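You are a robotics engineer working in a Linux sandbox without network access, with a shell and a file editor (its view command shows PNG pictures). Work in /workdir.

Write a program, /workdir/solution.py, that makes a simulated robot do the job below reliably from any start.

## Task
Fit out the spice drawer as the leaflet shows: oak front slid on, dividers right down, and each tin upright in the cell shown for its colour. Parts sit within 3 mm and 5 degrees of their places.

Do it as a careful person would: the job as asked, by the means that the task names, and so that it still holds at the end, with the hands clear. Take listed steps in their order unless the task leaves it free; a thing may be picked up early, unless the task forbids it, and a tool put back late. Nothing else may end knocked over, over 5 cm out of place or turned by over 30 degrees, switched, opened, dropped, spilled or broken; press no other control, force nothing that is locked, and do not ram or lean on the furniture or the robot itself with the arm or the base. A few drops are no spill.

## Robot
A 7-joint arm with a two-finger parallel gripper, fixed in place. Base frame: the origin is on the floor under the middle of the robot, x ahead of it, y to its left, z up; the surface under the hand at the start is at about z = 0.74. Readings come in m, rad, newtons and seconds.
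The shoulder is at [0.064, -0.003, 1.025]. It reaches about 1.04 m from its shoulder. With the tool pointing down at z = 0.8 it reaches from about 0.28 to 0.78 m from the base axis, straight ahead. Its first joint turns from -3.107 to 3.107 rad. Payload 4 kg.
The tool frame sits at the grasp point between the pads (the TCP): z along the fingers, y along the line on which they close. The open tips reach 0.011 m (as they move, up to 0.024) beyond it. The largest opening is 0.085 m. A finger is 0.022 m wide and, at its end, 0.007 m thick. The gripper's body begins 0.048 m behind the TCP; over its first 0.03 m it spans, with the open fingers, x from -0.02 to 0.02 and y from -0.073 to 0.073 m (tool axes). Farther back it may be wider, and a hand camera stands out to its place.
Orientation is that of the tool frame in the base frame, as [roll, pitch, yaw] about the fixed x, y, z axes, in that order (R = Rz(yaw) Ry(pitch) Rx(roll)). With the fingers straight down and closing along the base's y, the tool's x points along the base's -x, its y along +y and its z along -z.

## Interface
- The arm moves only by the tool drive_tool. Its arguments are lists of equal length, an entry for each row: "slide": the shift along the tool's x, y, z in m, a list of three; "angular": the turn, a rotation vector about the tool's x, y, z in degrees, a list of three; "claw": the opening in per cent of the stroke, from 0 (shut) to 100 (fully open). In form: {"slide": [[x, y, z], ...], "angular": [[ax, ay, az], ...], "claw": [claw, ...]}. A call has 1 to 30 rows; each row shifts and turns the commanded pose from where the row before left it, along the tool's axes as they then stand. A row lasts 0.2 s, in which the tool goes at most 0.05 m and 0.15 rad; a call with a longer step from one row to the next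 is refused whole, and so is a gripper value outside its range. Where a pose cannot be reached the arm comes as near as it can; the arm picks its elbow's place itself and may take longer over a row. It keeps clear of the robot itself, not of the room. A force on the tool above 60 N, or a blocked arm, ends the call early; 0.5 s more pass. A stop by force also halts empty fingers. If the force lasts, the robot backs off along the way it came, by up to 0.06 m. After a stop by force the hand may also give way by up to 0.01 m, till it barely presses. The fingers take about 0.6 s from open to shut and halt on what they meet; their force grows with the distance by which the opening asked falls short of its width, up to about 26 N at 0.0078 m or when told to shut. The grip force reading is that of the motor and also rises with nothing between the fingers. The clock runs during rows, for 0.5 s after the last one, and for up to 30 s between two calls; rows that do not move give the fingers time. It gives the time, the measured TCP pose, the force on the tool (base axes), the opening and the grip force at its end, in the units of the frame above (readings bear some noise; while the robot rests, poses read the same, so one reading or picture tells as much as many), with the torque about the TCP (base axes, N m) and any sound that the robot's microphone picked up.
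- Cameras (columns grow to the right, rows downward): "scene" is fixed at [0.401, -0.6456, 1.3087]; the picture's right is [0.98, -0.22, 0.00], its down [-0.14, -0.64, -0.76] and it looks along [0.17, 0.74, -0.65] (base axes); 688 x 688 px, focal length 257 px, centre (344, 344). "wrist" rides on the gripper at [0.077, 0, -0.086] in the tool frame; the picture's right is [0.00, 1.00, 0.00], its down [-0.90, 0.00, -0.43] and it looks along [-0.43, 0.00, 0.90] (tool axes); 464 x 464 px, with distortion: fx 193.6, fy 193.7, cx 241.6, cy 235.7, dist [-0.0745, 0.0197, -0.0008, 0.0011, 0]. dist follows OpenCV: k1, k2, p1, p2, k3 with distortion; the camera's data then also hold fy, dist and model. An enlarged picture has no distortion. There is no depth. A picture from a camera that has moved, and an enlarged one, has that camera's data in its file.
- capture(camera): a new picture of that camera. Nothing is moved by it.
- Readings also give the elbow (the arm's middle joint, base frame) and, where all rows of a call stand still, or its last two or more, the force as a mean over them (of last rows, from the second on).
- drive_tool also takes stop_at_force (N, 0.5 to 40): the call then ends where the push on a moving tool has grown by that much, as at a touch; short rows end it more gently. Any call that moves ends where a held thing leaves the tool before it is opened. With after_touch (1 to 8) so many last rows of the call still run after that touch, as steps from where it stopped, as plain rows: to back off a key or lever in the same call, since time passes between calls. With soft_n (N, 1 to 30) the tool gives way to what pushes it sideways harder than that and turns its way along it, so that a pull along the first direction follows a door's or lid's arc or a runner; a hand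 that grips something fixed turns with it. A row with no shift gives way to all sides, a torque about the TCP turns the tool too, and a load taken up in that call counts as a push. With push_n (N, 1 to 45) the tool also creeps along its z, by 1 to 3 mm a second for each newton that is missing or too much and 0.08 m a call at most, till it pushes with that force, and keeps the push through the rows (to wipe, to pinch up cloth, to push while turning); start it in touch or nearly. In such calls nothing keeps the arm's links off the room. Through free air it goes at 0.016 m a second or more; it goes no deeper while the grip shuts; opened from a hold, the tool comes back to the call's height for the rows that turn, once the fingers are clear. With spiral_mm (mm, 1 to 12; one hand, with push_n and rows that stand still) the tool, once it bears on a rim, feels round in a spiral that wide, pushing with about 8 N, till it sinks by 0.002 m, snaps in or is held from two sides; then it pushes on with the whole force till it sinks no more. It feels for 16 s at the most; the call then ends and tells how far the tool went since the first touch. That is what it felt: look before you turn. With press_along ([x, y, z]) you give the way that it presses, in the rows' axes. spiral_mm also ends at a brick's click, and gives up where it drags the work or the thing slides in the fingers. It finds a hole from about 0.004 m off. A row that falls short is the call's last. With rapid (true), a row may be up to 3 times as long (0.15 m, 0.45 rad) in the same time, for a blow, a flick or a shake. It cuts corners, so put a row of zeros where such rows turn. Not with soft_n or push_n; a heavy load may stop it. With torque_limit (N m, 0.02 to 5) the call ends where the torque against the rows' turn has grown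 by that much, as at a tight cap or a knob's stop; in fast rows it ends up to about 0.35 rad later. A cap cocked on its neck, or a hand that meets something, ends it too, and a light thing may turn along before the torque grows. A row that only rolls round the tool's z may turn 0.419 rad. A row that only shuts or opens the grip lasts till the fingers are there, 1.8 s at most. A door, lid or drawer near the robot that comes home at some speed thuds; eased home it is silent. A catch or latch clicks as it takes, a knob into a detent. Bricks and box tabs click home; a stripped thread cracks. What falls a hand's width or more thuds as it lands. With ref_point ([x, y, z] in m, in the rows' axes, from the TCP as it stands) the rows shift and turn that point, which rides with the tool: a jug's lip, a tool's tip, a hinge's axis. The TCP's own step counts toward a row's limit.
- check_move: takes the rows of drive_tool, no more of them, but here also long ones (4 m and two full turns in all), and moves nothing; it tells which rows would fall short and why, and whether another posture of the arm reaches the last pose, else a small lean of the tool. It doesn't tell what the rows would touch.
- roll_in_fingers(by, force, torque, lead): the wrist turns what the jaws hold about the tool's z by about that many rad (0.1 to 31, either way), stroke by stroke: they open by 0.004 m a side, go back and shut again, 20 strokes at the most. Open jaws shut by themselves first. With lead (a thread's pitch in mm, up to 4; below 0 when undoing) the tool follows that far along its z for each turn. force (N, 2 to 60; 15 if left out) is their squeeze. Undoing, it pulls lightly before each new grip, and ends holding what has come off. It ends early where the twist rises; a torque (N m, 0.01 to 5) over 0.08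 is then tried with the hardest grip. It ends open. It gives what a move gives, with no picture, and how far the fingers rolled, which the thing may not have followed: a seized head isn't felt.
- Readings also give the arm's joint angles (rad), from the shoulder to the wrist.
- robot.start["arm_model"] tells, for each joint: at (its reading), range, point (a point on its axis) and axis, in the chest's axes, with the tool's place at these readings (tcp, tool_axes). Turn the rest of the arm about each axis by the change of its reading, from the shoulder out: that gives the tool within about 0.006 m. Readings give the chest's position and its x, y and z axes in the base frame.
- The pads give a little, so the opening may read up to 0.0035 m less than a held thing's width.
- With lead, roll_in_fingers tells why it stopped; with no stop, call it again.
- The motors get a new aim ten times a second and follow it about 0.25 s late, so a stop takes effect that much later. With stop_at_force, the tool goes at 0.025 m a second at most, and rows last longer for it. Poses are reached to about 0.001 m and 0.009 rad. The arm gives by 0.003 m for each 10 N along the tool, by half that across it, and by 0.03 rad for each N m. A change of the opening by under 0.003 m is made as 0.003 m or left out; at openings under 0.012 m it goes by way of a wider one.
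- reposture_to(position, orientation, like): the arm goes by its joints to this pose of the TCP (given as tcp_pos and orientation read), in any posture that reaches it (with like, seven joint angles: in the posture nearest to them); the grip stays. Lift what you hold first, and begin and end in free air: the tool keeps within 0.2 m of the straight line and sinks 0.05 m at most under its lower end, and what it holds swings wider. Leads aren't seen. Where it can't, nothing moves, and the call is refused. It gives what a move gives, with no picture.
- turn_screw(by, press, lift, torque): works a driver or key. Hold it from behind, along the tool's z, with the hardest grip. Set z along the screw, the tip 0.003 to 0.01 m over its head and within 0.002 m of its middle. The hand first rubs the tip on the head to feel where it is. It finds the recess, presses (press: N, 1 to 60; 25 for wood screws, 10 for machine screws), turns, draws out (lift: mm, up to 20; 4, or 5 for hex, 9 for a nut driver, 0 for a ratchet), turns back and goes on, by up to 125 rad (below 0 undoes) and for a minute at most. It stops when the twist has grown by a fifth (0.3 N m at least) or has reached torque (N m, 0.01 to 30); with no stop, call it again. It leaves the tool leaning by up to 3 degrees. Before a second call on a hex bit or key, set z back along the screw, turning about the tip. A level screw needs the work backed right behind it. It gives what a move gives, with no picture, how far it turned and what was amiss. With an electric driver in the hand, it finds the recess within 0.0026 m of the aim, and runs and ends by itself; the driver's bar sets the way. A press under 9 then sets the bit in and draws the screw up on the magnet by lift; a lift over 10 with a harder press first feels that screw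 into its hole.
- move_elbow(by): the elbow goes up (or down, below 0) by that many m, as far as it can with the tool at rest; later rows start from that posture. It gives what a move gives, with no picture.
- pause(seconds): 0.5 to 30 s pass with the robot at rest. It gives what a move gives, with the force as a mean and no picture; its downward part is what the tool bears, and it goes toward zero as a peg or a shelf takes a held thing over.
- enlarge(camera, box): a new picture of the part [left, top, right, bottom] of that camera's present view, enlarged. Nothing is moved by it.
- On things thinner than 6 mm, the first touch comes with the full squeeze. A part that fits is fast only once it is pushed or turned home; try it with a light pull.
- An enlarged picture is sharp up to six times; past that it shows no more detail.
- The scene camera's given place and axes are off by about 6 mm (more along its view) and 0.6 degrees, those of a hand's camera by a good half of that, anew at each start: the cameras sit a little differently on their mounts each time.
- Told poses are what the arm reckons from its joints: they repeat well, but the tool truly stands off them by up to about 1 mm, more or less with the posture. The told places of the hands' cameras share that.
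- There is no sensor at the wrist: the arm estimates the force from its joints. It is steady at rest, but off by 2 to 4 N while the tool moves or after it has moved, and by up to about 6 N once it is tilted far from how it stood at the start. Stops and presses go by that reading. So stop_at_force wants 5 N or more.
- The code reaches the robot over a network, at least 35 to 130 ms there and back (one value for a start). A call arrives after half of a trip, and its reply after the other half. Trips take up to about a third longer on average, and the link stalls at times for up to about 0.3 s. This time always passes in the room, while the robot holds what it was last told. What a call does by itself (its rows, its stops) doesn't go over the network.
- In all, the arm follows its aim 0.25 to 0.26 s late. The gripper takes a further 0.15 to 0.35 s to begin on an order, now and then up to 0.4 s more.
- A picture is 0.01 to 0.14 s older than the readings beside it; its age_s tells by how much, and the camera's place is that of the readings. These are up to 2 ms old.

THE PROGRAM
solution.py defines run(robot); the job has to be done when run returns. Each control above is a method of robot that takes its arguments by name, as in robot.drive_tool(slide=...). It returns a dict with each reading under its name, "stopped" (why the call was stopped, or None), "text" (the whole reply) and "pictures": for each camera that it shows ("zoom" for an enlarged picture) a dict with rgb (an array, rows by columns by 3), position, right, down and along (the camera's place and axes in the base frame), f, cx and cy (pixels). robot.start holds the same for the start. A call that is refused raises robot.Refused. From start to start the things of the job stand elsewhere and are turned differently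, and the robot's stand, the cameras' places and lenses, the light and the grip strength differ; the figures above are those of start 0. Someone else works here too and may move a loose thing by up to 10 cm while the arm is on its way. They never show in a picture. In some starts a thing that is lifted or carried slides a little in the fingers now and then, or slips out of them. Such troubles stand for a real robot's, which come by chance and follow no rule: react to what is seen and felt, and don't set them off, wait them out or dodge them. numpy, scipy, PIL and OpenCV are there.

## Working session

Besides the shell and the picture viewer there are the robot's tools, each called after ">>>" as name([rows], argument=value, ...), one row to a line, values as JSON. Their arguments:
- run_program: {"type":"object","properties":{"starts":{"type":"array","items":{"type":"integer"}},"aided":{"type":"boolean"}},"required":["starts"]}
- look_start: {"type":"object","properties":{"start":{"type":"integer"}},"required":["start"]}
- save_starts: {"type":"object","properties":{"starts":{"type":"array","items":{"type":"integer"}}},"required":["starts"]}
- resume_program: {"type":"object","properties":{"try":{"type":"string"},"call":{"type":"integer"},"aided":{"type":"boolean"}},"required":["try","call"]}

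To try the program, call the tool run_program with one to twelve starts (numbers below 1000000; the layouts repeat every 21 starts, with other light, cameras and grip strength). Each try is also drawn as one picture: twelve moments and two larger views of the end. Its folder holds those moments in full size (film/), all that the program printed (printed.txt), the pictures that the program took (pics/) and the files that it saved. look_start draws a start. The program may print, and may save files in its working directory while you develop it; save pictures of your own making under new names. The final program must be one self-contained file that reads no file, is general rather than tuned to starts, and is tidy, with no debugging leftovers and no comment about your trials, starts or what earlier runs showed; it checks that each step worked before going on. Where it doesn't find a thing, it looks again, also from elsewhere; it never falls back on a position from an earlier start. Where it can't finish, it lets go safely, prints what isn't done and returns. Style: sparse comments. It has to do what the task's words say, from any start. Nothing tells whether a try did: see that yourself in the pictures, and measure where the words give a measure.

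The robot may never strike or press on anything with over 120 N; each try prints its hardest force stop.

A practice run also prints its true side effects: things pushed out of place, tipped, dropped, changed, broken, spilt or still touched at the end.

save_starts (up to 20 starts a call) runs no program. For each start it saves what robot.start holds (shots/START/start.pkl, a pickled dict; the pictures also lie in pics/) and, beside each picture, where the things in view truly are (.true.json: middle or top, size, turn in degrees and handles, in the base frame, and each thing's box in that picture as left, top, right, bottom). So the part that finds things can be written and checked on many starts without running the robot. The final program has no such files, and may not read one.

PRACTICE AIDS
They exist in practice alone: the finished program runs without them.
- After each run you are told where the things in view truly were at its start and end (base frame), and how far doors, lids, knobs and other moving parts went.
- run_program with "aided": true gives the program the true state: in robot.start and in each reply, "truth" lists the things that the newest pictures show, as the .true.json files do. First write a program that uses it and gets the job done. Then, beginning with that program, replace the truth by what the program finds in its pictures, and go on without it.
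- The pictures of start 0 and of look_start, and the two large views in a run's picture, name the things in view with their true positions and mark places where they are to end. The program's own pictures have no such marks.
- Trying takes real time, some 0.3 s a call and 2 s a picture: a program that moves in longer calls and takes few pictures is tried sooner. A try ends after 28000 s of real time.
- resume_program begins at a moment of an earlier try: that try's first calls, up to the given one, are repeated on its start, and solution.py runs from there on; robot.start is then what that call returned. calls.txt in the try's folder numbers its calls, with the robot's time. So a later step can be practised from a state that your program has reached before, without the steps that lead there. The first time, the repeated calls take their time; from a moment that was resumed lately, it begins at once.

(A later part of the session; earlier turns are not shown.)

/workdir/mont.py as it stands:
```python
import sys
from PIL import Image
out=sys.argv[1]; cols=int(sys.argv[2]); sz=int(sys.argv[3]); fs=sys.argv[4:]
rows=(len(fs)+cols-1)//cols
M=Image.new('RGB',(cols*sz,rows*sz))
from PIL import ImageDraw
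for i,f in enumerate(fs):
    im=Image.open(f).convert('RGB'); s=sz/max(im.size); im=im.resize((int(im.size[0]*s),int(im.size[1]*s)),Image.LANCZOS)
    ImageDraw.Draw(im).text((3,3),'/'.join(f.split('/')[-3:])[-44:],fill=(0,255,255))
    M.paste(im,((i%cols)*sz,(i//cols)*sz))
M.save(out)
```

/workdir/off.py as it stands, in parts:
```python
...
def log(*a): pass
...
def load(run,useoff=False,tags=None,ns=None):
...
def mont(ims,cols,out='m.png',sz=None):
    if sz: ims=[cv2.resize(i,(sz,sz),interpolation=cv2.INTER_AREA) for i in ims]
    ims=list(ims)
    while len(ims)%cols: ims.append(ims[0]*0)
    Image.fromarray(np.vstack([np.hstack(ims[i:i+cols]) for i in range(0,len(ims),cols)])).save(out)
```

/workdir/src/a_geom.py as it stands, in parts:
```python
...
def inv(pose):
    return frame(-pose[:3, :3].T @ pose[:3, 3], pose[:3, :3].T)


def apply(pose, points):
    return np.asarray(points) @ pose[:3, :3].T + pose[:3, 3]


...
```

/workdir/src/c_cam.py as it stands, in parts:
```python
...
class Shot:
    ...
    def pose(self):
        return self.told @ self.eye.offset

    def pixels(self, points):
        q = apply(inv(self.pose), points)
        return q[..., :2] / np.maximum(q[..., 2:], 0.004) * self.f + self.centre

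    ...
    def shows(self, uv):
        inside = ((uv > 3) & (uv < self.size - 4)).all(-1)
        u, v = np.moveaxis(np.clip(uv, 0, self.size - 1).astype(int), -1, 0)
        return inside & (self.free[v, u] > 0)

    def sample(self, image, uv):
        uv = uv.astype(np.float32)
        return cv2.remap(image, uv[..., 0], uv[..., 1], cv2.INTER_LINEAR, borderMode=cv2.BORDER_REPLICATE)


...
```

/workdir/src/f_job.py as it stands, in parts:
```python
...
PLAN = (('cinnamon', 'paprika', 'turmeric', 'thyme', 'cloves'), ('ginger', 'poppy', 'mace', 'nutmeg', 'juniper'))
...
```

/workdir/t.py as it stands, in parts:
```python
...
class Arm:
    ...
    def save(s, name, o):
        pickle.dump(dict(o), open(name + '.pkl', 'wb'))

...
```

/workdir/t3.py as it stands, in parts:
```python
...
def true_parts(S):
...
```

```bash
cd /workdir && grep -h '^drawer' runs/014_start*/log.txt; python3 mont.py m.png 4 380 runs/014_start*/leaf.png
```

```text
drawer [ 0.568  -0.0096  0.7991] -90.04275798079367 0.724174263679343 [0.79, 0.85, 0.81, 0.85] cal [1.13  0.484 1.645] [0.238 0.265 0.058]
drawer [ 0.5691 -0.0599  0.7971] -89.9844319562967 0.4214239288222235 [0.8, 0.85, 0.78, 0.83] cal [ 2.12 -0.95 -3.06] [-0.316 -0.059  0.436]
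drawer [ 0.5675 -0.1107  0.7979] -89.96862083300991 0.696854580081585 [0.83, 0.86, 0.81, 0.85] cal [ 1.515  0.062 -0.738] [-0.13  -0.41  -0.274]
drawer [ 0.5674 -0.0609  0.7984] -89.99262905332735 0.6366198959911794 [0.71, 0.83, 0.64, 0.82] cal [-0.111 -1.123 -0.647] [ 0.319 -0.159 -0.113]
drawer [ 0.5682 -0.1103  0.7988] -90.02083840765431 0.6369348955989543 [0.73, 0.81, 0.65, 0.58] cal [1.026 2.054 1.179] [ 0.335 -0.018 -0.035]
drawer [0.5684 0.0911 0.7972] -89.88062942033295 0.563513455817239 [0.71, 0.82, 0.71, 0.83] cal [ 1.56  -2.253 -1.525] [ 0.126  0.299 -0.188]
drawer [ 0.5685 -0.1605  0.797 ] -90.02096629890941 0.5899520201945636 [0.81, 0.84, 0.83, 0.83] cal [ 0.251 -0.407 -1.892] [-0.215  0.126 -0.283]
drawer [ 0.5667 -0.1588  0.7974] -89.81248471123577 0.4935540156370644 [0.57, 0.82, 0.68, 0.76] cal [-1.341  0.859 -3.642] [-0.35   0.004 -0.142]
drawer [ 0.5673 -0.0592  0.797 ] -89.95738311884983 0.5312098475755644 [0.65, 0.76, 0.65, 0.77] cal [-0.247  2.351 -3.149] [ 0.127  0.328 -0.067]
drawer [ 0.568  -0.2105  0.7966] -89.91106585814805 0.484387399588909 [0.79, 0.82, 0.74, 0.83] cal [ 0.669 -5.    -5.184] [-0.226 -0.159  0.049]
drawer [ 0.5671 -0.2095  0.7979] -89.93843490324595 0.7332162185272394 [0.85, 0.86, 0.82, 0.85] cal [-3.271  0.331  0.322] [ 0.2    0.032 -0.088]
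drawer [ 0.5675 -0.0103  0.7962] -89.92679084696125 0.5214077225152144 [0.69, 0.79, 0.7, 0.74] cal [-2.412  0.786 -2.438] [-0.019 -0.228 -0.009]
```

View /workdir/m.png

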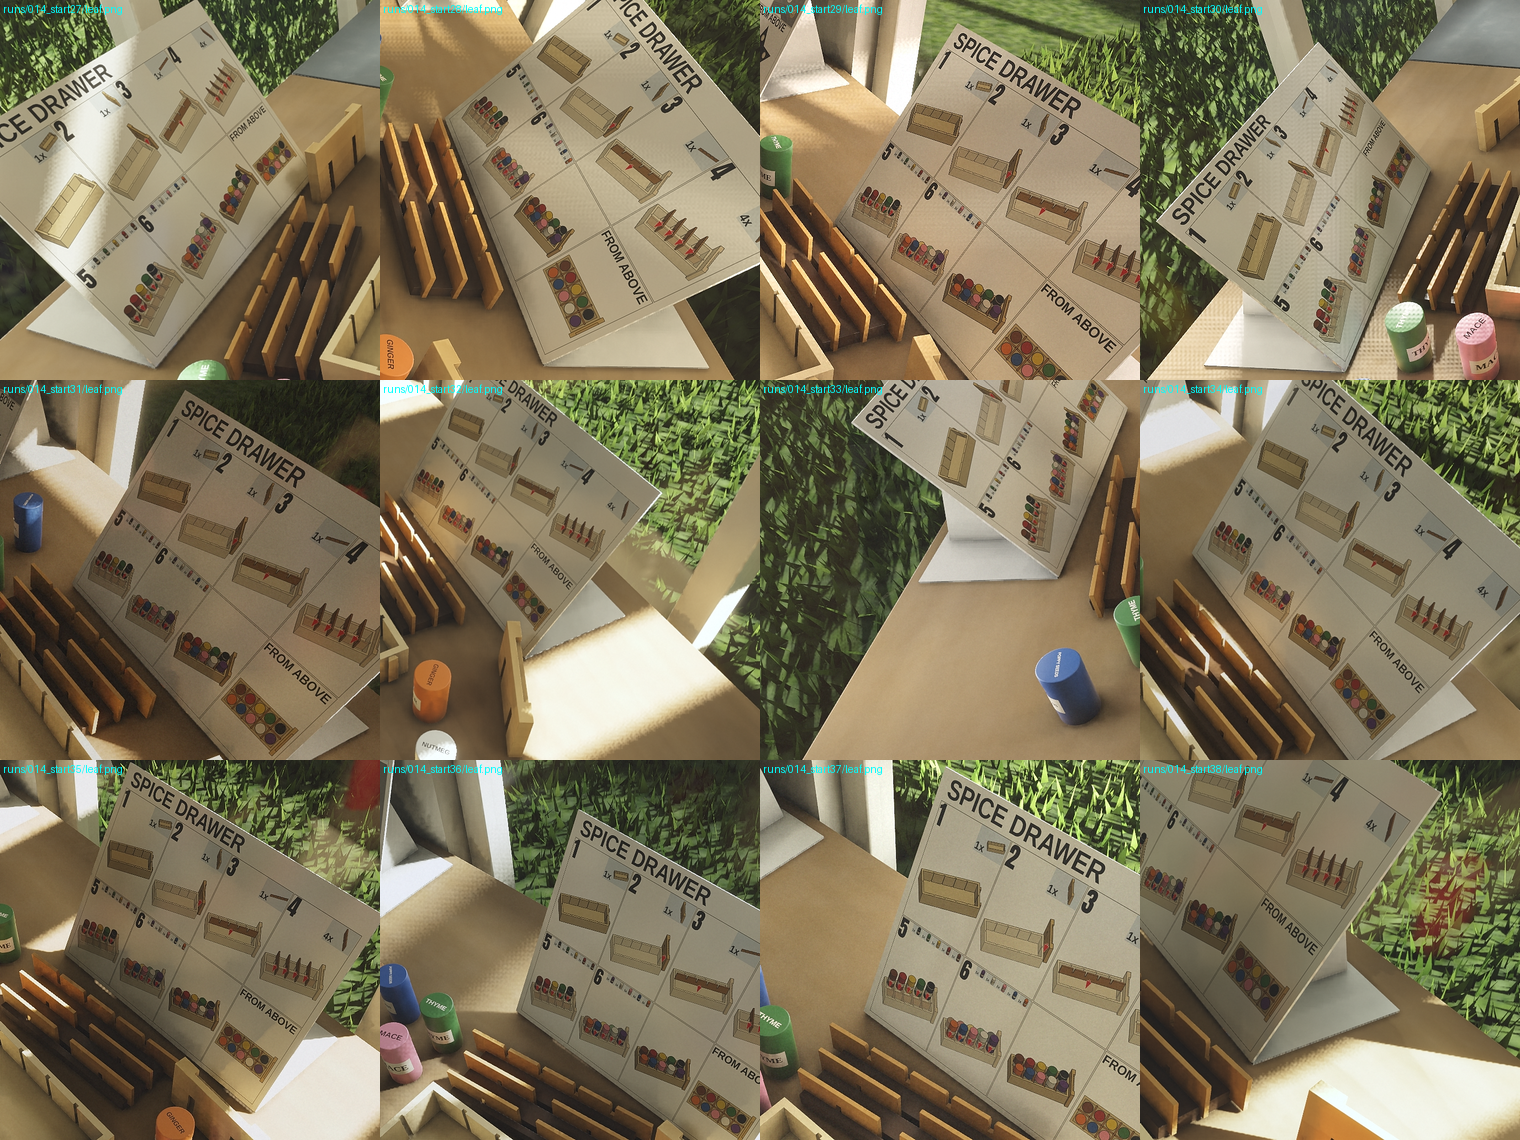

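```bash
cd /workdir && cat > t4.py <<'E'
from off import *
ims=[]
for run in sorted(glob.glob('runs/014*')):
    S,eye=load(run,True,tags=['leaf']); s=S[0]
    im=s.rgb.astype(np.uint8); h,w=im.shape[:2]
    ims.append(im)
print(ims[0].shape)
mont(ims[:6],3,'m.png',sz=520); mont(ims[6:],3,'m2.png',sz=520)
E
python3 t4.py
```

```text
(464, 464, 3)
```

View /workdir/m.png

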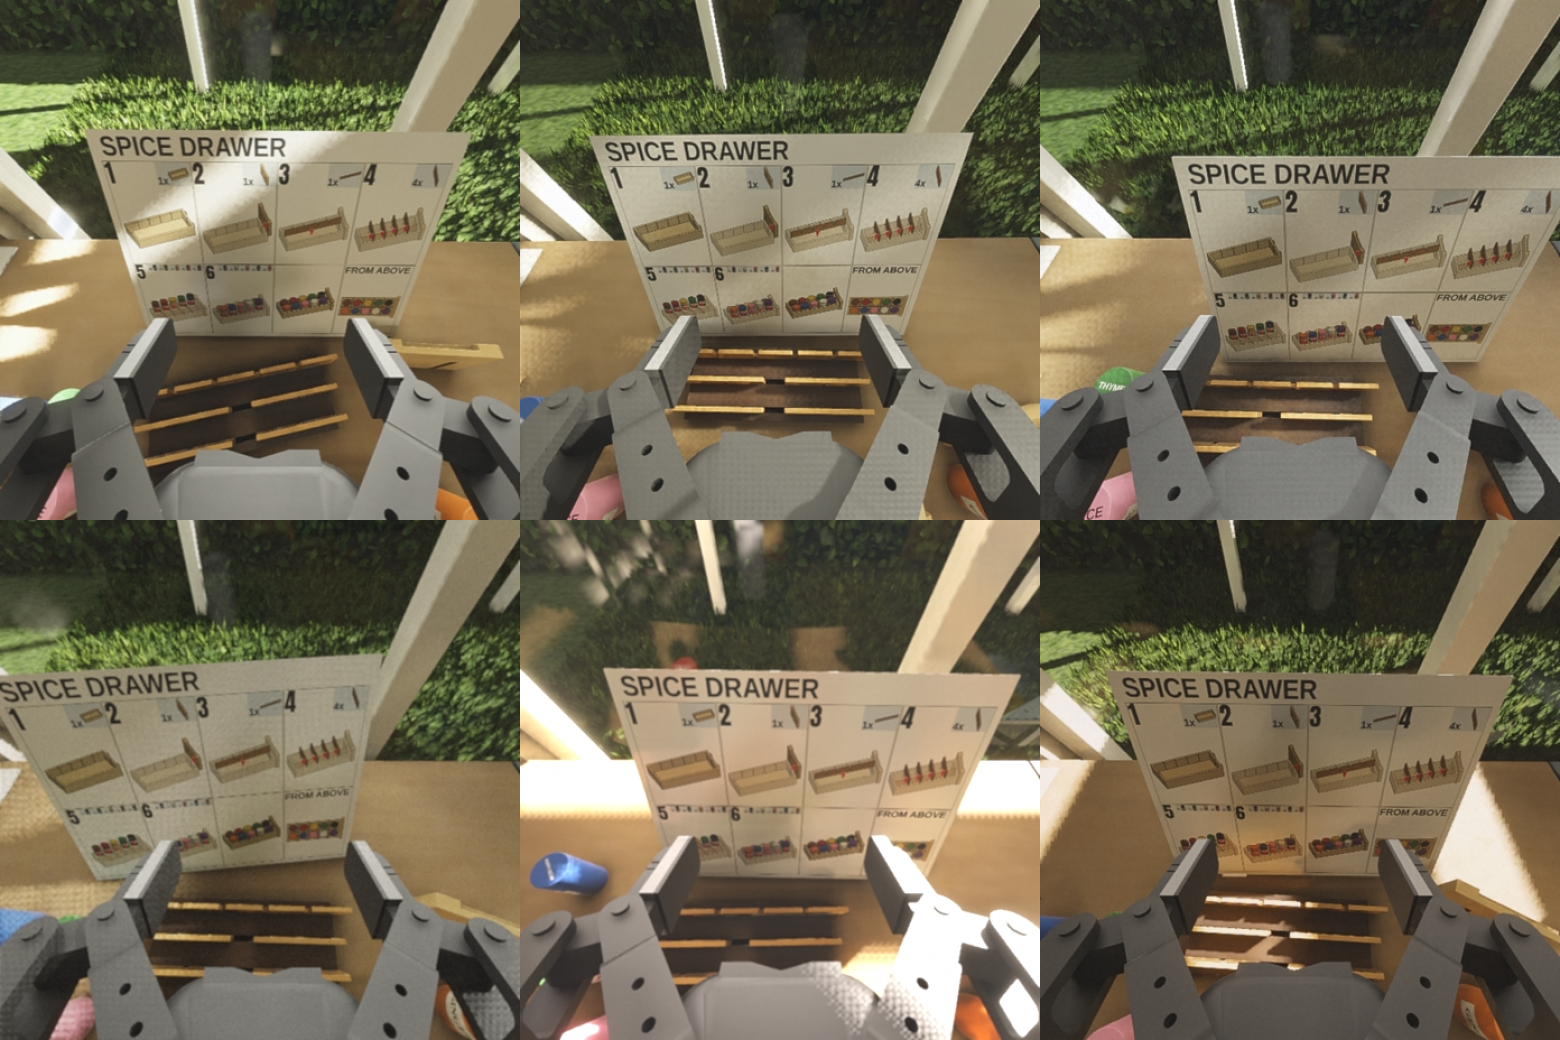

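```bash
cd /workdir && cat > t4.py <<'E'
from off import *
C={27:(275,160),28:(197,290),29:(262,355),30:(275,185),31:(262,325),32:(148,220),33:(342,10),34:(262,310),35:(245,290),36:(355,352),37:(365,355),38:(115,212)}
ims=[]
for k,(x,y) in C.items():
    im=Image.open(f'runs/014_start{k}/leaf.png').convert('RGB'); s=im.size[0]/380
    c=np.array(im.crop((int(x*s-85),int(y*s-85),int(x*s+85),int(y*s+85))).resize((340,340),Image.BICUBIC)).astype(float)
    ims.append((255*(c/255)**0.75).astype(np.uint8))
mont(ims,4)
E
python3 t4.py
```

```text
(no output)
```

View /workdir/m.png

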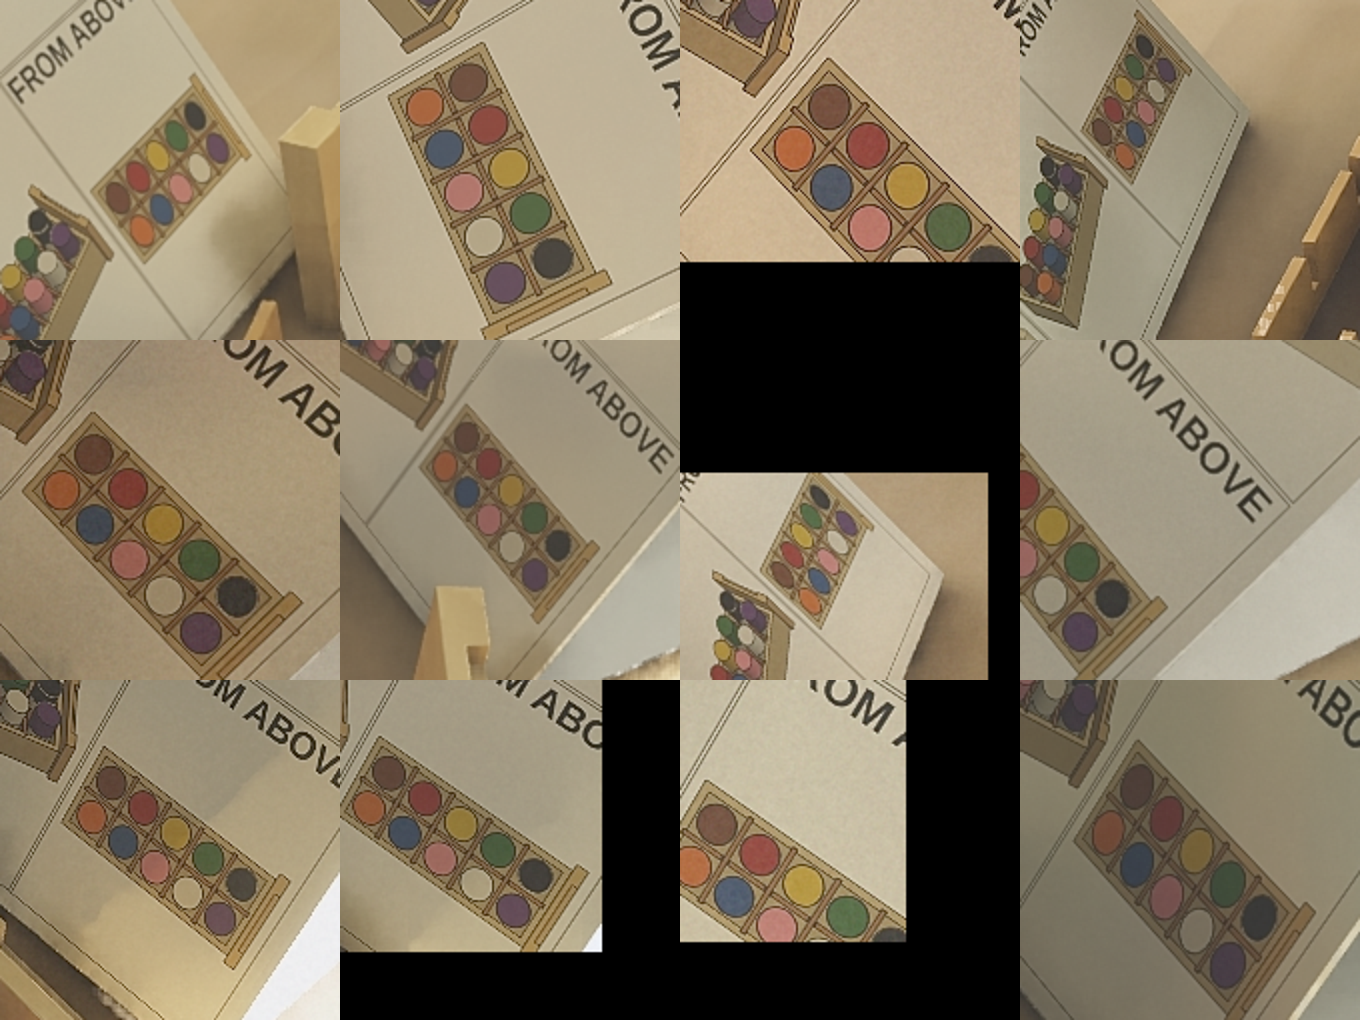

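```bash
cd /workdir && cat > t5.py <<'E'
from off import *
from t3 import true_parts
names=[n for r in PLAN for n in r]
rows=[]
for run in sorted(glob.glob('runs/013*')+glob.glob('runs/014*')):
    S,eye=load(run,True,ns=range(1,9)); T=true_parts(S)
    row=[]
    for n in names:
        ps=[p for nm,p in T if nm.startswith(n)]
        p=ps[0]; crops=[]
        vs=sorted(S,key=lambda s:np.linalg.norm(s.pose[:2,3]-p[:2,3]))
        for s in vs:
            uv=s.pixels(apply(p,[[0,0,0],[0,0,-0.085],[0,0,-0.03]]))
            if s.shows(uv).all():
                c=cv2.getRectSubPix(s.rgb,(64,64),tuple(map(float,uv[2]))); crops.append(c)
        crops=(crops+[np.zeros((64,64,3),np.float32)]*2)[:2]
        row.append(np.hstack(crops))
    rows.append(np.hstack(row))
Image.fromarray(np.vstack(rows).astype(np.uint8)).save('m.png')
E
python3 t5.py
```

```text
(no output)
```

View /workdir/m.png

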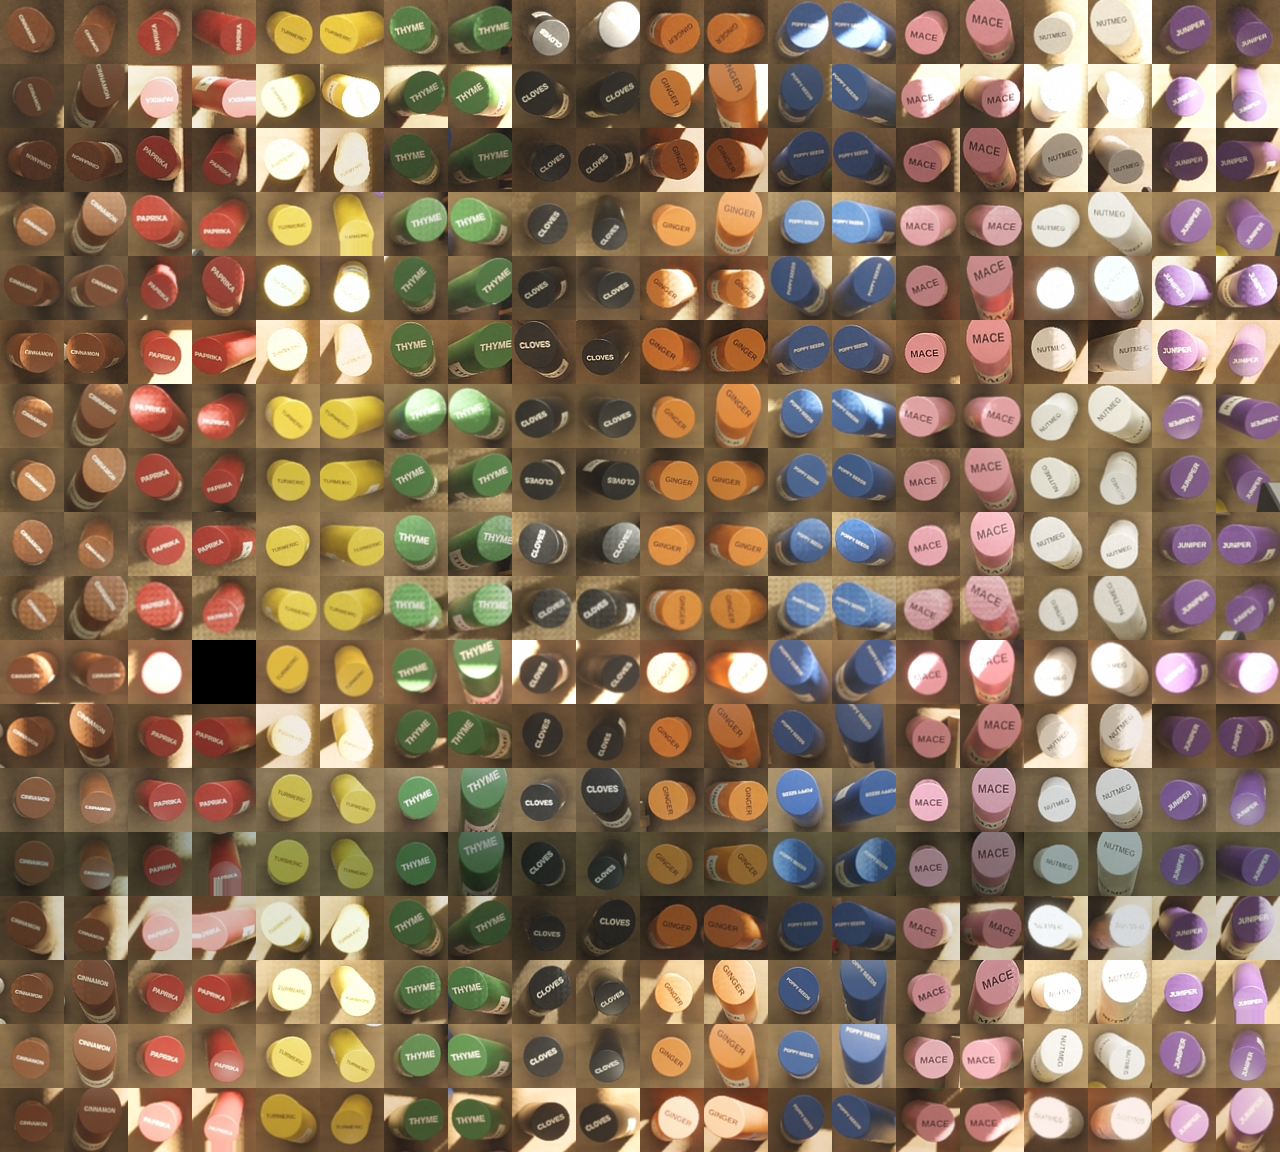

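```bash
cd /workdir && python3 -c "import matplotlib; print(matplotlib.__version__)"; cat > t6.py <<'E'
from off import *
from t3 import true_parts
names=[n for r in PLAN for n in r]
ang=np.arange(32)*2*np.pi/32; out=np.c_[np.cos(ang),np.sin(ang),0*ang]
def samples(s,pose):
    viewer=apply(inv(pose),s.pose[:3,3])
    lid=np.vstack([out*r for r in (0.012,0.016,0.020)])
    facing=out[(out@viewer-0.024)/np.linalg.norm(viewer)>0.2]
    wall=np.vstack([facing*0.024-d*Z for d in (0.008,0.014,0.02,0.026)])
    g=np.arange(-0.02,0.0201,0.001); G=np.array([(x,y,0) for x in g for y in g if x*x+y*y<0.021**2])
    res=[]
    for P in (lid,wall,G):
        if not len(P): res.append(np.zeros((0,3))); continue
        uv=s.pixels(apply(pose,P)); uv=uv[s.shows(uv)]
        res.append(s.sample(s.rgb,uv[None])[0] if len(uv) else np.zeros((0,3)))
    return res
D=[]
for run in sorted(glob.glob('runs/013*')+glob.glob('runs/014*')):
    S,eye=load(run,True,ns=range(1,13)); T=true_parts(S)
    for k,n in enumerate(names):
        p=[p for nm,p in T if nm.startswith(n)][0]
        D.append((run,k,[samples(s,p) for s in S[:8]],p))
pickle.dump(D,open('col.pkl','wb'))
cols=[(140,80,40),(220,30,30),(230,210,0),(0,160,0),(0,0,0),(255,130,0),(0,60,255),(255,130,200),(150,150,150),(130,0,200)]
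im=np.full((800,1600,3),255,np.uint8)
for run,k,V,p in D:
    for j,off in ((0,0),(1,800)):
        P=np.vstack([v[j] for v in V]); 
        P=P[P.max(1)<235]
        if len(P)<8: print(run,names[k],j,'none'); continue
        L=np.log(P+10); c=np.median(np.c_[L[:,0]-L[:,1],L[:,2]-L[:,1]],0)
        cv2.circle(im,(int(off+300+c[0]*380),int(400-c[1]*380)),4,cols[k],-1)
Image.fromarray(im).save('m.png')
E
python3 t6.py
```

```text
runs/013_start1 paprika 0 none
runs/013_start1 turmeric 0 none
runs/013_start1 nutmeg 0 none
runs/013_start2 turmeric 0 none
runs/013_start4 turmeric 0 none
runs/013_start4 nutmeg 0 none
runs/014_start31 paprika 0 none
runs/014_start31 ginger 0 none
runs/014_start31 juniper 0 none
runs/014_start32 turmeric 0 none
runs/014_start36 turmeric 0 none
runs/014_start36 nutmeg 0 none
runs/014_start38 paprika 0 none
runs/014_start38 nutmeg 0 noneTraceback (most recent call last):
  File "<string>", line 1, in <module>
    import matplotlib; print(matplotlib.__version__)
    ^^^^^^^^^^^^^^^^^
ModuleNotFoundError: No module named 'matplotlib'
```

View /workdir/m.png

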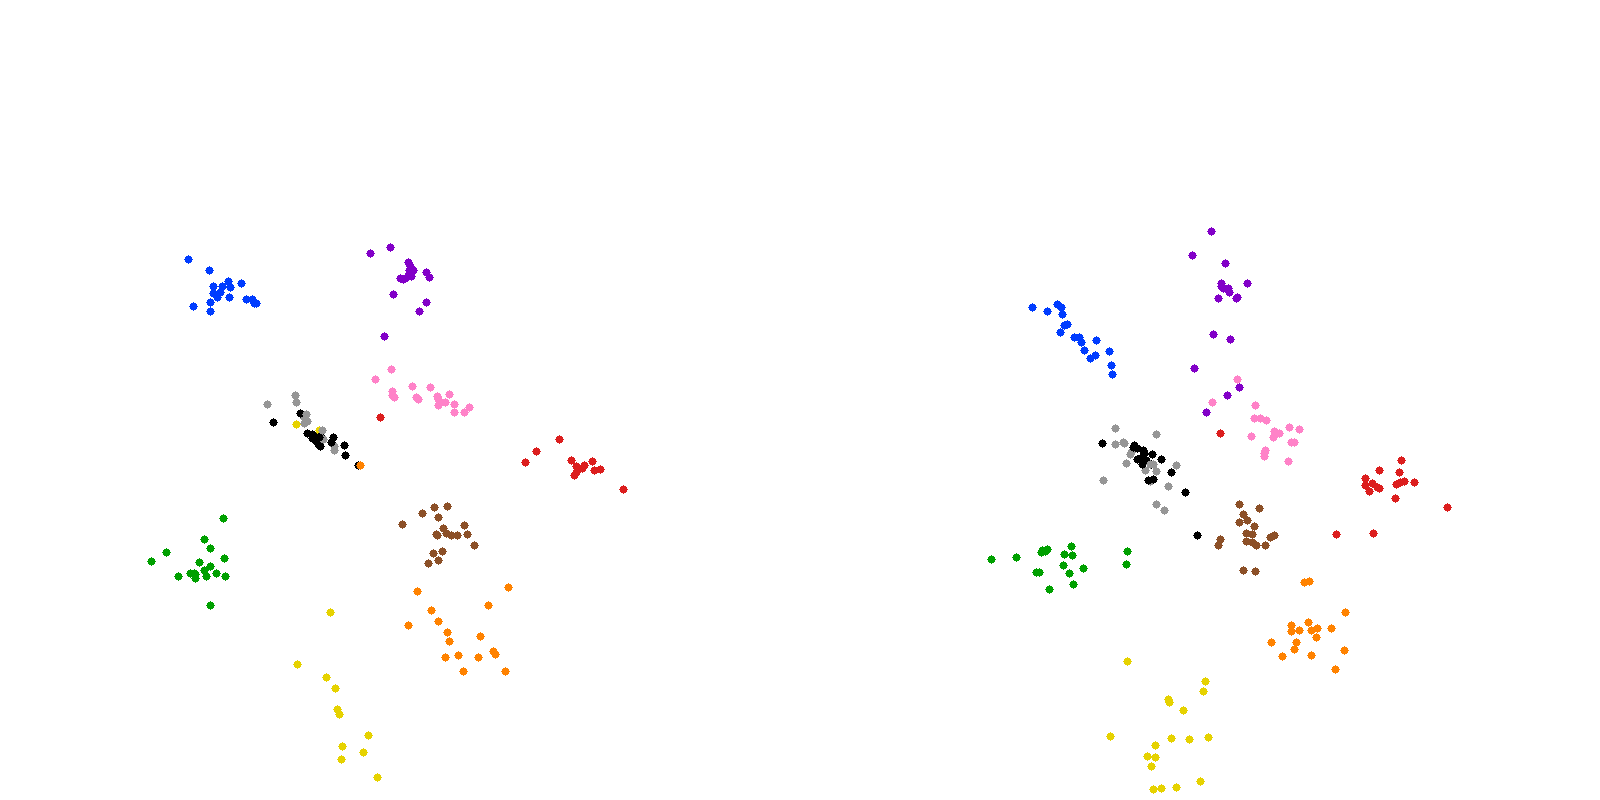

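```bash
cd /workdir && cat > t7.py <<'E'
from off import *
names=[n for r in PLAN for n in r]
D=pickle.load(open('col.pkl','rb'))
base=[]
for k,n in enumerate(names):
    P=np.array([np.median(np.vstack([v[0] for v in V]+[v[1] for v in V]),0) for run,kk,V,p in D if kk==k])
    base.append(np.median(P[P.max(1)<np.percentile(P.max(1),70)],0)); print(n,base[-1].round())
base=np.array(base)
def ramps(g,cross):
    lin=-np.log(1-(base/255)**g); t=np.exp(np.linspace(-1.6,4,29))
    mix=lambda L:L
    L=lin[:,None]*t[None,:,None]
    L=L+cross*np.clip(t-1,0,None)[None,:,None]*lin.mean(1)[:,None,None]
    return 255*(1-np.exp(-L))**(1/g),np.log(t)
def costs(P,R,lt,sig,floor):
    A=np.log(P+25)[:,None,None]-np.log(R+25)[None]
    d2=(A**2).sum(-1)
    w=1/(1+(lt/0.8)**2); w=w/w.sum()
    like=(w/(1+d2/sig**2/3)**3).sum(-1)
    post=like/(like.sum(1,keepdims=True)+floor)
    return -np.log(post+0.02).mean(0)
runs=sorted({d[0] for d in D})
for g,cross,sig,floor in [(2.2,0.1,0.08,1e-3),(2.2,0.0,0.08,1e-3),(1.6,0.1,0.08,1e-3),(2.2,0.2,0.08,1e-3),(2.2,0.1,0.05,1e-3),(2.2,0.1,0.12,1e-3),(2.2,0.1,0.08,1e-2)]:
    R,lt=ramps(g,cross); ms=[]; single=0
    for run in runs:
        C=[]
        for r,k,V,p in D:
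            if r!=run: continue
            lid=np.vstack([v[0] for v in V])[::2]; wall=np.vstack([v[1] for v in V])
            C.append(costs(lid,R,lt,sig,floor)+costs(wall,R,lt,sig,floor))
        C=np.array(C); single+=(C.argmin(1)!=np.arange(10)).sum()
        m=[]
        for i in range(10):
            C2=C.copy(); C2[i,i]=1e3; a,b=linear_sum_assignment(C2); m.append(C2[a,b].sum()-np.trace(C))
        ms.append((round(min(m),1),names[int(np.argmin(m))]))
    print(g,cross,sig,floor,single,sorted(ms)[:6])
E
python3 t7.py
```

```text
cinnamon [112.  73.  47.]
paprika [168.  72.  57.]
turmeric [217. 189.  79.]
thyme [ 82. 106.  61.]
cloves [57. 52. 45.]
ginger [192. 114.  52.]
poppy [ 68.  83. 114.]
mace [193. 130. 128.]
nutmeg [218. 214. 202.]
juniper [127.  92. 135.]
2.2 0.1 0.08 0.001 13 [(np.float64(1.4), 'paprika'), (np.float64(2.0), 'paprika'), (np.float64(2.3), 'turmeric'), (np.float64(2.4), 'turmeric'), (np.float64(3.0), 'paprika'), (np.float64(3.2), 'paprika')]
2.2 0.0 0.08 0.001 18 [(np.float64(1.1), 'paprika'), (np.float64(2.2), 'turmeric'), (np.float64(2.4), 'turmeric'), (np.float64(2.5), 'paprika'), (np.float64(2.7), 'turmeric'), (np.float64(2.9), 'turmeric')]
1.6 0.1 0.08 0.001 13 [(np.float64(1.9), 'paprika'), (np.float64(2.3), 'turmeric'), (np.float64(2.4), 'paprika'), (np.float64(2.8), 'turmeric'), (np.float64(3.4), 'paprika'), (np.float64(3.5), 'paprika')]
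2.2 0.2 0.08 0.001 12 [(np.float64(1.5), 'paprika'), (np.float64(1.6), 'paprika'), (np.float64(2.2), 'turmeric'), (np.float64(2.5), 'turmeric'), (np.float64(2.8), 'paprika'), (np.float64(3.1), 'paprika')]
2.2 0.1 0.05 0.001 12 [(np.float64(1.3), 'paprika'), (np.float64(2.5), 'paprika'), (np.float64(2.7), 'turmeric'), (np.float64(3.3), 'turmeric'), (np.float64(3.5), 'turmeric'), (np.float64(3.7), 'cloves')]
2.2 0.1 0.12 0.001 18 [(np.float64(0.7), 'paprika'), (np.float64(1.5), 'paprika'), (np.float64(1.5), 'paprika'), (np.float64(1.6), 'turmeric'), (np.float64(1.9), 'turmeric'), (np.float64(2.0), 'paprika')]
2.2 0.1 0.08 0.01 14 [(np.float64(1.3), 'paprika'), (np.float64(1.9), 'paprika'), (np.float64(2.2), 'turmeric'), (np.float64(2.3), 'turmeric'), (np.float64(2.9), 'paprika'), (np.float64(3.1), 'turmeric')]
```

```bash
cd /workdir && cat > t7.py <<'E'
from off import *
from scipy.optimize import minimize
names=[n for r in PLAN for n in r]
D=pickle.load(open('col.pkl','rb'))
rng=np.random.default_rng(0)
# brightness-binned medians
for k,n in enumerate(names):
    for j in (0,1):
        P=np.vstack([np.vstack([v[j] for v in V]) for run,kk,V,p in D if kk==k])
        L=P.mean(1); q=[20,45,70,95,120,145,170,195,220,240,256]
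        print('%-9s'%n,'lw'[j],' '.join('%3d,%3d,%3d:%2d'%(*np.median(P[(L>=a)&(L<b)],0),100*np.mean((L>=a)&(L<b))) if ((L>=a)&(L<b)).sum()>15 else ' '*14 for a,b in zip(q,q[1:])))
E
python3 t7.py
```

```text
cinnamon  l                 87, 58, 39:18 118, 76, 52:31 148, 99, 66:26 179,126, 82:16 196,153,117: 3 211,178,152: 1 230,203,179: 0 250,229,206: 0               
cinnamon  w  56, 37, 27: 4  83, 54, 36:52 118, 74, 47:26 151, 99, 60:11 183,123, 71: 3                               254,213,156: 0 255,239,191: 0               
paprika   l                110, 47, 39: 6 146, 61, 49:18 173, 78, 63:28 202,103, 85:18 210,134,118: 6 215,171,160: 6 252,198,183: 9 254,228,216: 2 255,254,246: 3
paprika   w  70, 31, 25: 1  99, 44, 34:20 142, 60, 46:36 178, 76, 58:18 208,103, 79: 5 227,135,108: 3 235,168,150: 4 254,191,176: 5 255,226,215: 3 255,253,246: 1
turmeric  l                                              166,134, 49: 2 185,152, 53:11 214,188, 72:23 233,208, 92:16 218,218,201: 7 242,234,213: 9 254,254,238:28
turmeric  w                               133,101, 36: 4 160,125, 44:15 189,150, 53:29 216,184, 65:19 234,209, 98:11 239,219,170: 3 245,243,210: 7 254,250,232: 9
thyme     l                 59, 81, 47:10  80,107, 62:29 101,130, 84:25 128,161,108:13 152,183,134:10 176,199,157: 4 209,225,189: 2 227,252,213: 2 245,255,236: 1
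thyme     w  38, 46, 30: 9  64, 71, 43:51  84, 95, 56:24 112,124, 76: 9 134,158, 97: 2 157,182,115: 1                                                            
cloves    l  41, 40, 35:14  60, 56, 49:51  85, 79, 70:14 114,109, 96: 5 142,135,120: 4 168,159,144: 5 188,182,169: 1 216,211,196: 1 239,231,221: 0 254,254,251: 1
cloves    w  44, 39, 32:33  63, 54, 43:47  95, 79, 62:13 129,106, 78: 3 155,130,100: 1                                                                           
ginger    l                110, 58, 30: 2 131, 75, 40:10 180,107, 50:22 203,131, 64:28 224,151, 84:14 244,178,115: 6 253,215,169: 4 252,230,201: 4 255,254,249: 6
ginger    w                102, 57, 28: 8 140, 76, 37:35 174, 96, 44:33 207,126, 56:12 226,150, 78: 3 242,184,122: 1 245,211,172: 1 251,227,193: 1 253,254,248: 1
poppy     l                 48, 61, 85: 8  65, 82,111:24  80,100,135:24 100,127,169:17 125,154,193:11 147,176,219: 8 177,202,226: 1 218,231,245: 0 239,254,254: 2
poppy     w  36, 41, 51: 5  52, 55, 65:50  73, 75, 89:27  86, 98,127: 6  97,124,169: 2 116,151,201: 2 138,174,224: 1 162,200,249: 1                240,254,255: 1
mace      l                 88, 51, 48: 0 115, 72, 70: 1 145, 96, 96:12 172,116,116:16 200,139,140:25 219,160,163:26 241,186,191:11 253,211,214: 2 254,254,254: 3
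mace      w                 87, 54, 49: 4 117, 70, 62:25 148, 89, 80:29 179,111,102:20 200,134,132:10 222,160,163: 5 238,184,185: 1                255,253,253: 2
nutmeg    l                                              127,116,101: 1 149,136,119: 3 157,162,158: 5 202,189,167: 6 216,214,203:23 236,231,223:26 254,254,254:33
nutmeg    w                               104, 92, 73: 3 133,110, 86: 5 153,135,112:17 180,160,131:23 204,183,157:16 225,210,184:13 239,232,220: 9 254,253,246:10
juniper   l                 74, 53, 74: 3  90, 64, 91:10 122, 87,123:17 138,101,148:21 164,123,170:15 197,153,201: 9 225,182,217:10 241,209,247: 6 254,233,254: 5
juniper   w                 73, 49, 61: 7  97, 67, 84:33 121, 84,113:22 146,102,144:12 178,128,166: 4 202,151,200: 5 226,173,222: 6 247,206,241: 3 253,237,254: 3
```

```bash
cd /workdir && cat > t7.py <<'E'
from off import *
names=[n for r in PLAN for n in r]
D=pickle.load(open('col.pkl','rb'))
TINTS = {
    'cinnamon': ((72, 47, 32), (150, 99, 63), (200, 155, 115)),
    'paprika': ((98, 43, 34), (178, 77, 60), (240, 165, 148)),
    'turmeric': ((150, 118, 41), (216, 186, 68), (242, 230, 150)),
    'thyme': ((52, 68, 40), (101, 130, 80), (176, 205, 150)),
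    'cloves': ((38, 36, 31), (72, 65, 55), (130, 122, 108)),
    'ginger': ((122, 68, 34), (204, 128, 60), (248, 190, 130)),
    'poppy': ((46, 54, 72), (82, 101, 136), (147, 178, 222)),
    'mace': ((122, 74, 67), (200, 137, 137), (244, 190, 195)),
    'nutmeg': ((145, 130, 110), (210, 203, 188), (238, 233, 224)),
    'juniper': ((82, 57, 78), (142, 102, 148), (226, 178, 220)),
}
def costs(P,sig,floor,eps,W):
    knots=np.array([[np.multiply(t[0],0.6),*t,(255,255,255)] for t in TINTS.values()])
    s=np.linspace(0,1,8,endpoint=False)[:,None]
    R=(knots[:,:-1,None]*(1-s)+knots[:,1:,None]*s).reshape(10,-1,3)
    w=np.repeat(W,8); w=w/w.sum()
    d2=((np.log(P+25)[:,None,None]-np.log(R+25))**2).sum(-1)
    like=(w/(1+d2/sig**2/3)**3).sum(-1)
    post=like/(like.sum(1,keepdims=True)+floor)
    wt=np.clip((255-P.min(1))/80,0.02,1)
    return -(wt@np.log(post+eps))/(wt.sum()+10)
runs=sorted({d[0] for d in D})
for sig,floor,eps,W in [(0.08,1e-3,.02,(.2,1,.6,.25)),(0.05,1e-3,.02,(.2,1,.6,.25)),(0.035,1e-3,.02,(.2,1,.6,.25)),(0.05,1e-4,.02,(.2,1,.6,.25)),(0.05,1e-2,.02,(.2,1,.6,.25))]:
    ms=[]; single=[]
    for run in runs:
        C=[]
        for r,k,V,p in D:
            if r!=run: continue
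            lid=np.vstack([v[0] for v in V])[::2]; wall=np.vstack([v[1] for v in V])
            C.append(costs(lid,sig,floor,eps,W)+costs(wall,sig,floor,eps,W))
        C=np.array(C); single+=[(names[i][:3],names[j][:3]) for i,j in enumerate(C.argmin(1)) if i!=j]
        m=[]
        for i in range(10):
            C2=C.copy(); C2[i,i]=1e3; a,b=linear_sum_assignment(C2); m.append(C2[a,b].sum()-np.trace(C))
        ms.append((float(round(min(m),1)),names[int(np.argmin(m))],run[-2:]))
    print(sig,floor,single,sorted(ms)[:6])
E
python3 t7.py
```

```text
0.08 0.001 [('clo', 'nut'), ('mac', 'clo'), ('pap', 'mac'), ('tur', 'nut'), ('clo', 'cin')] [(2.3, 'paprika', '31'), (2.4, 'turmeric', '36'), (2.5, 'paprika', '38'), (3.2, 'paprika', 't1'), (3.4, 'paprika', '35'), (3.5, 'cloves', 't0')]
0.05 0.001 [('clo', 'nut'), ('mac', 'clo'), ('nut', 'clo'), ('pap', 'mac'), ('tur', 'nut'), ('nut', 'cin'), ('clo', 'cin')] [(2.5, 'paprika', '31'), (3.1, 'turmeric', '36'), (3.9, 'cloves', 't0'), (4.0, 'paprika', '35'), (4.2, 'paprika', '38'), (4.5, 'mace', '34')]
0.035 0.001 [('clo', 'nut'), ('mac', 'clo'), ('nut', 'clo'), ('pap', 'mac'), ('tur', 'nut'), ('nut', 'cin'), ('clo', 'cin')] [(2.6, 'paprika', '31'), (3.6, 'turmeric', '36'), (3.8, 'paprika', '35'), (3.9, 'cloves', 't0'), (4.0, 'mace', '34'), (4.8, 'turmeric', 't4')]
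0.05 0.0001 [('clo', 'nut'), ('mac', 'clo'), ('nut', 'clo'), ('pap', 'mac'), ('tur', 'nut'), ('nut', 'cin'), ('clo', 'cin')] [(2.6, 'paprika', '31'), (3.2, 'turmeric', '36'), (3.9, 'cloves', 't0'), (4.0, 'paprika', '35'), (4.2, 'paprika', '38'), (4.7, 'mace', '34')]
0.05 0.01 [('clo', 'nut'), ('mac', 'clo'), ('nut', 'clo'), ('pap', 'mac'), ('tur', 'nut'), ('nut', 'cin'), ('clo', 'cin')] [(2.3, 'paprika', '31'), (2.8, 'turmeric', '36'), (3.4, 'paprika', '35'), (3.5, 'cloves', 't0'), (3.5, 'mace', '34'), (3.9, 'paprika', '38')]
```

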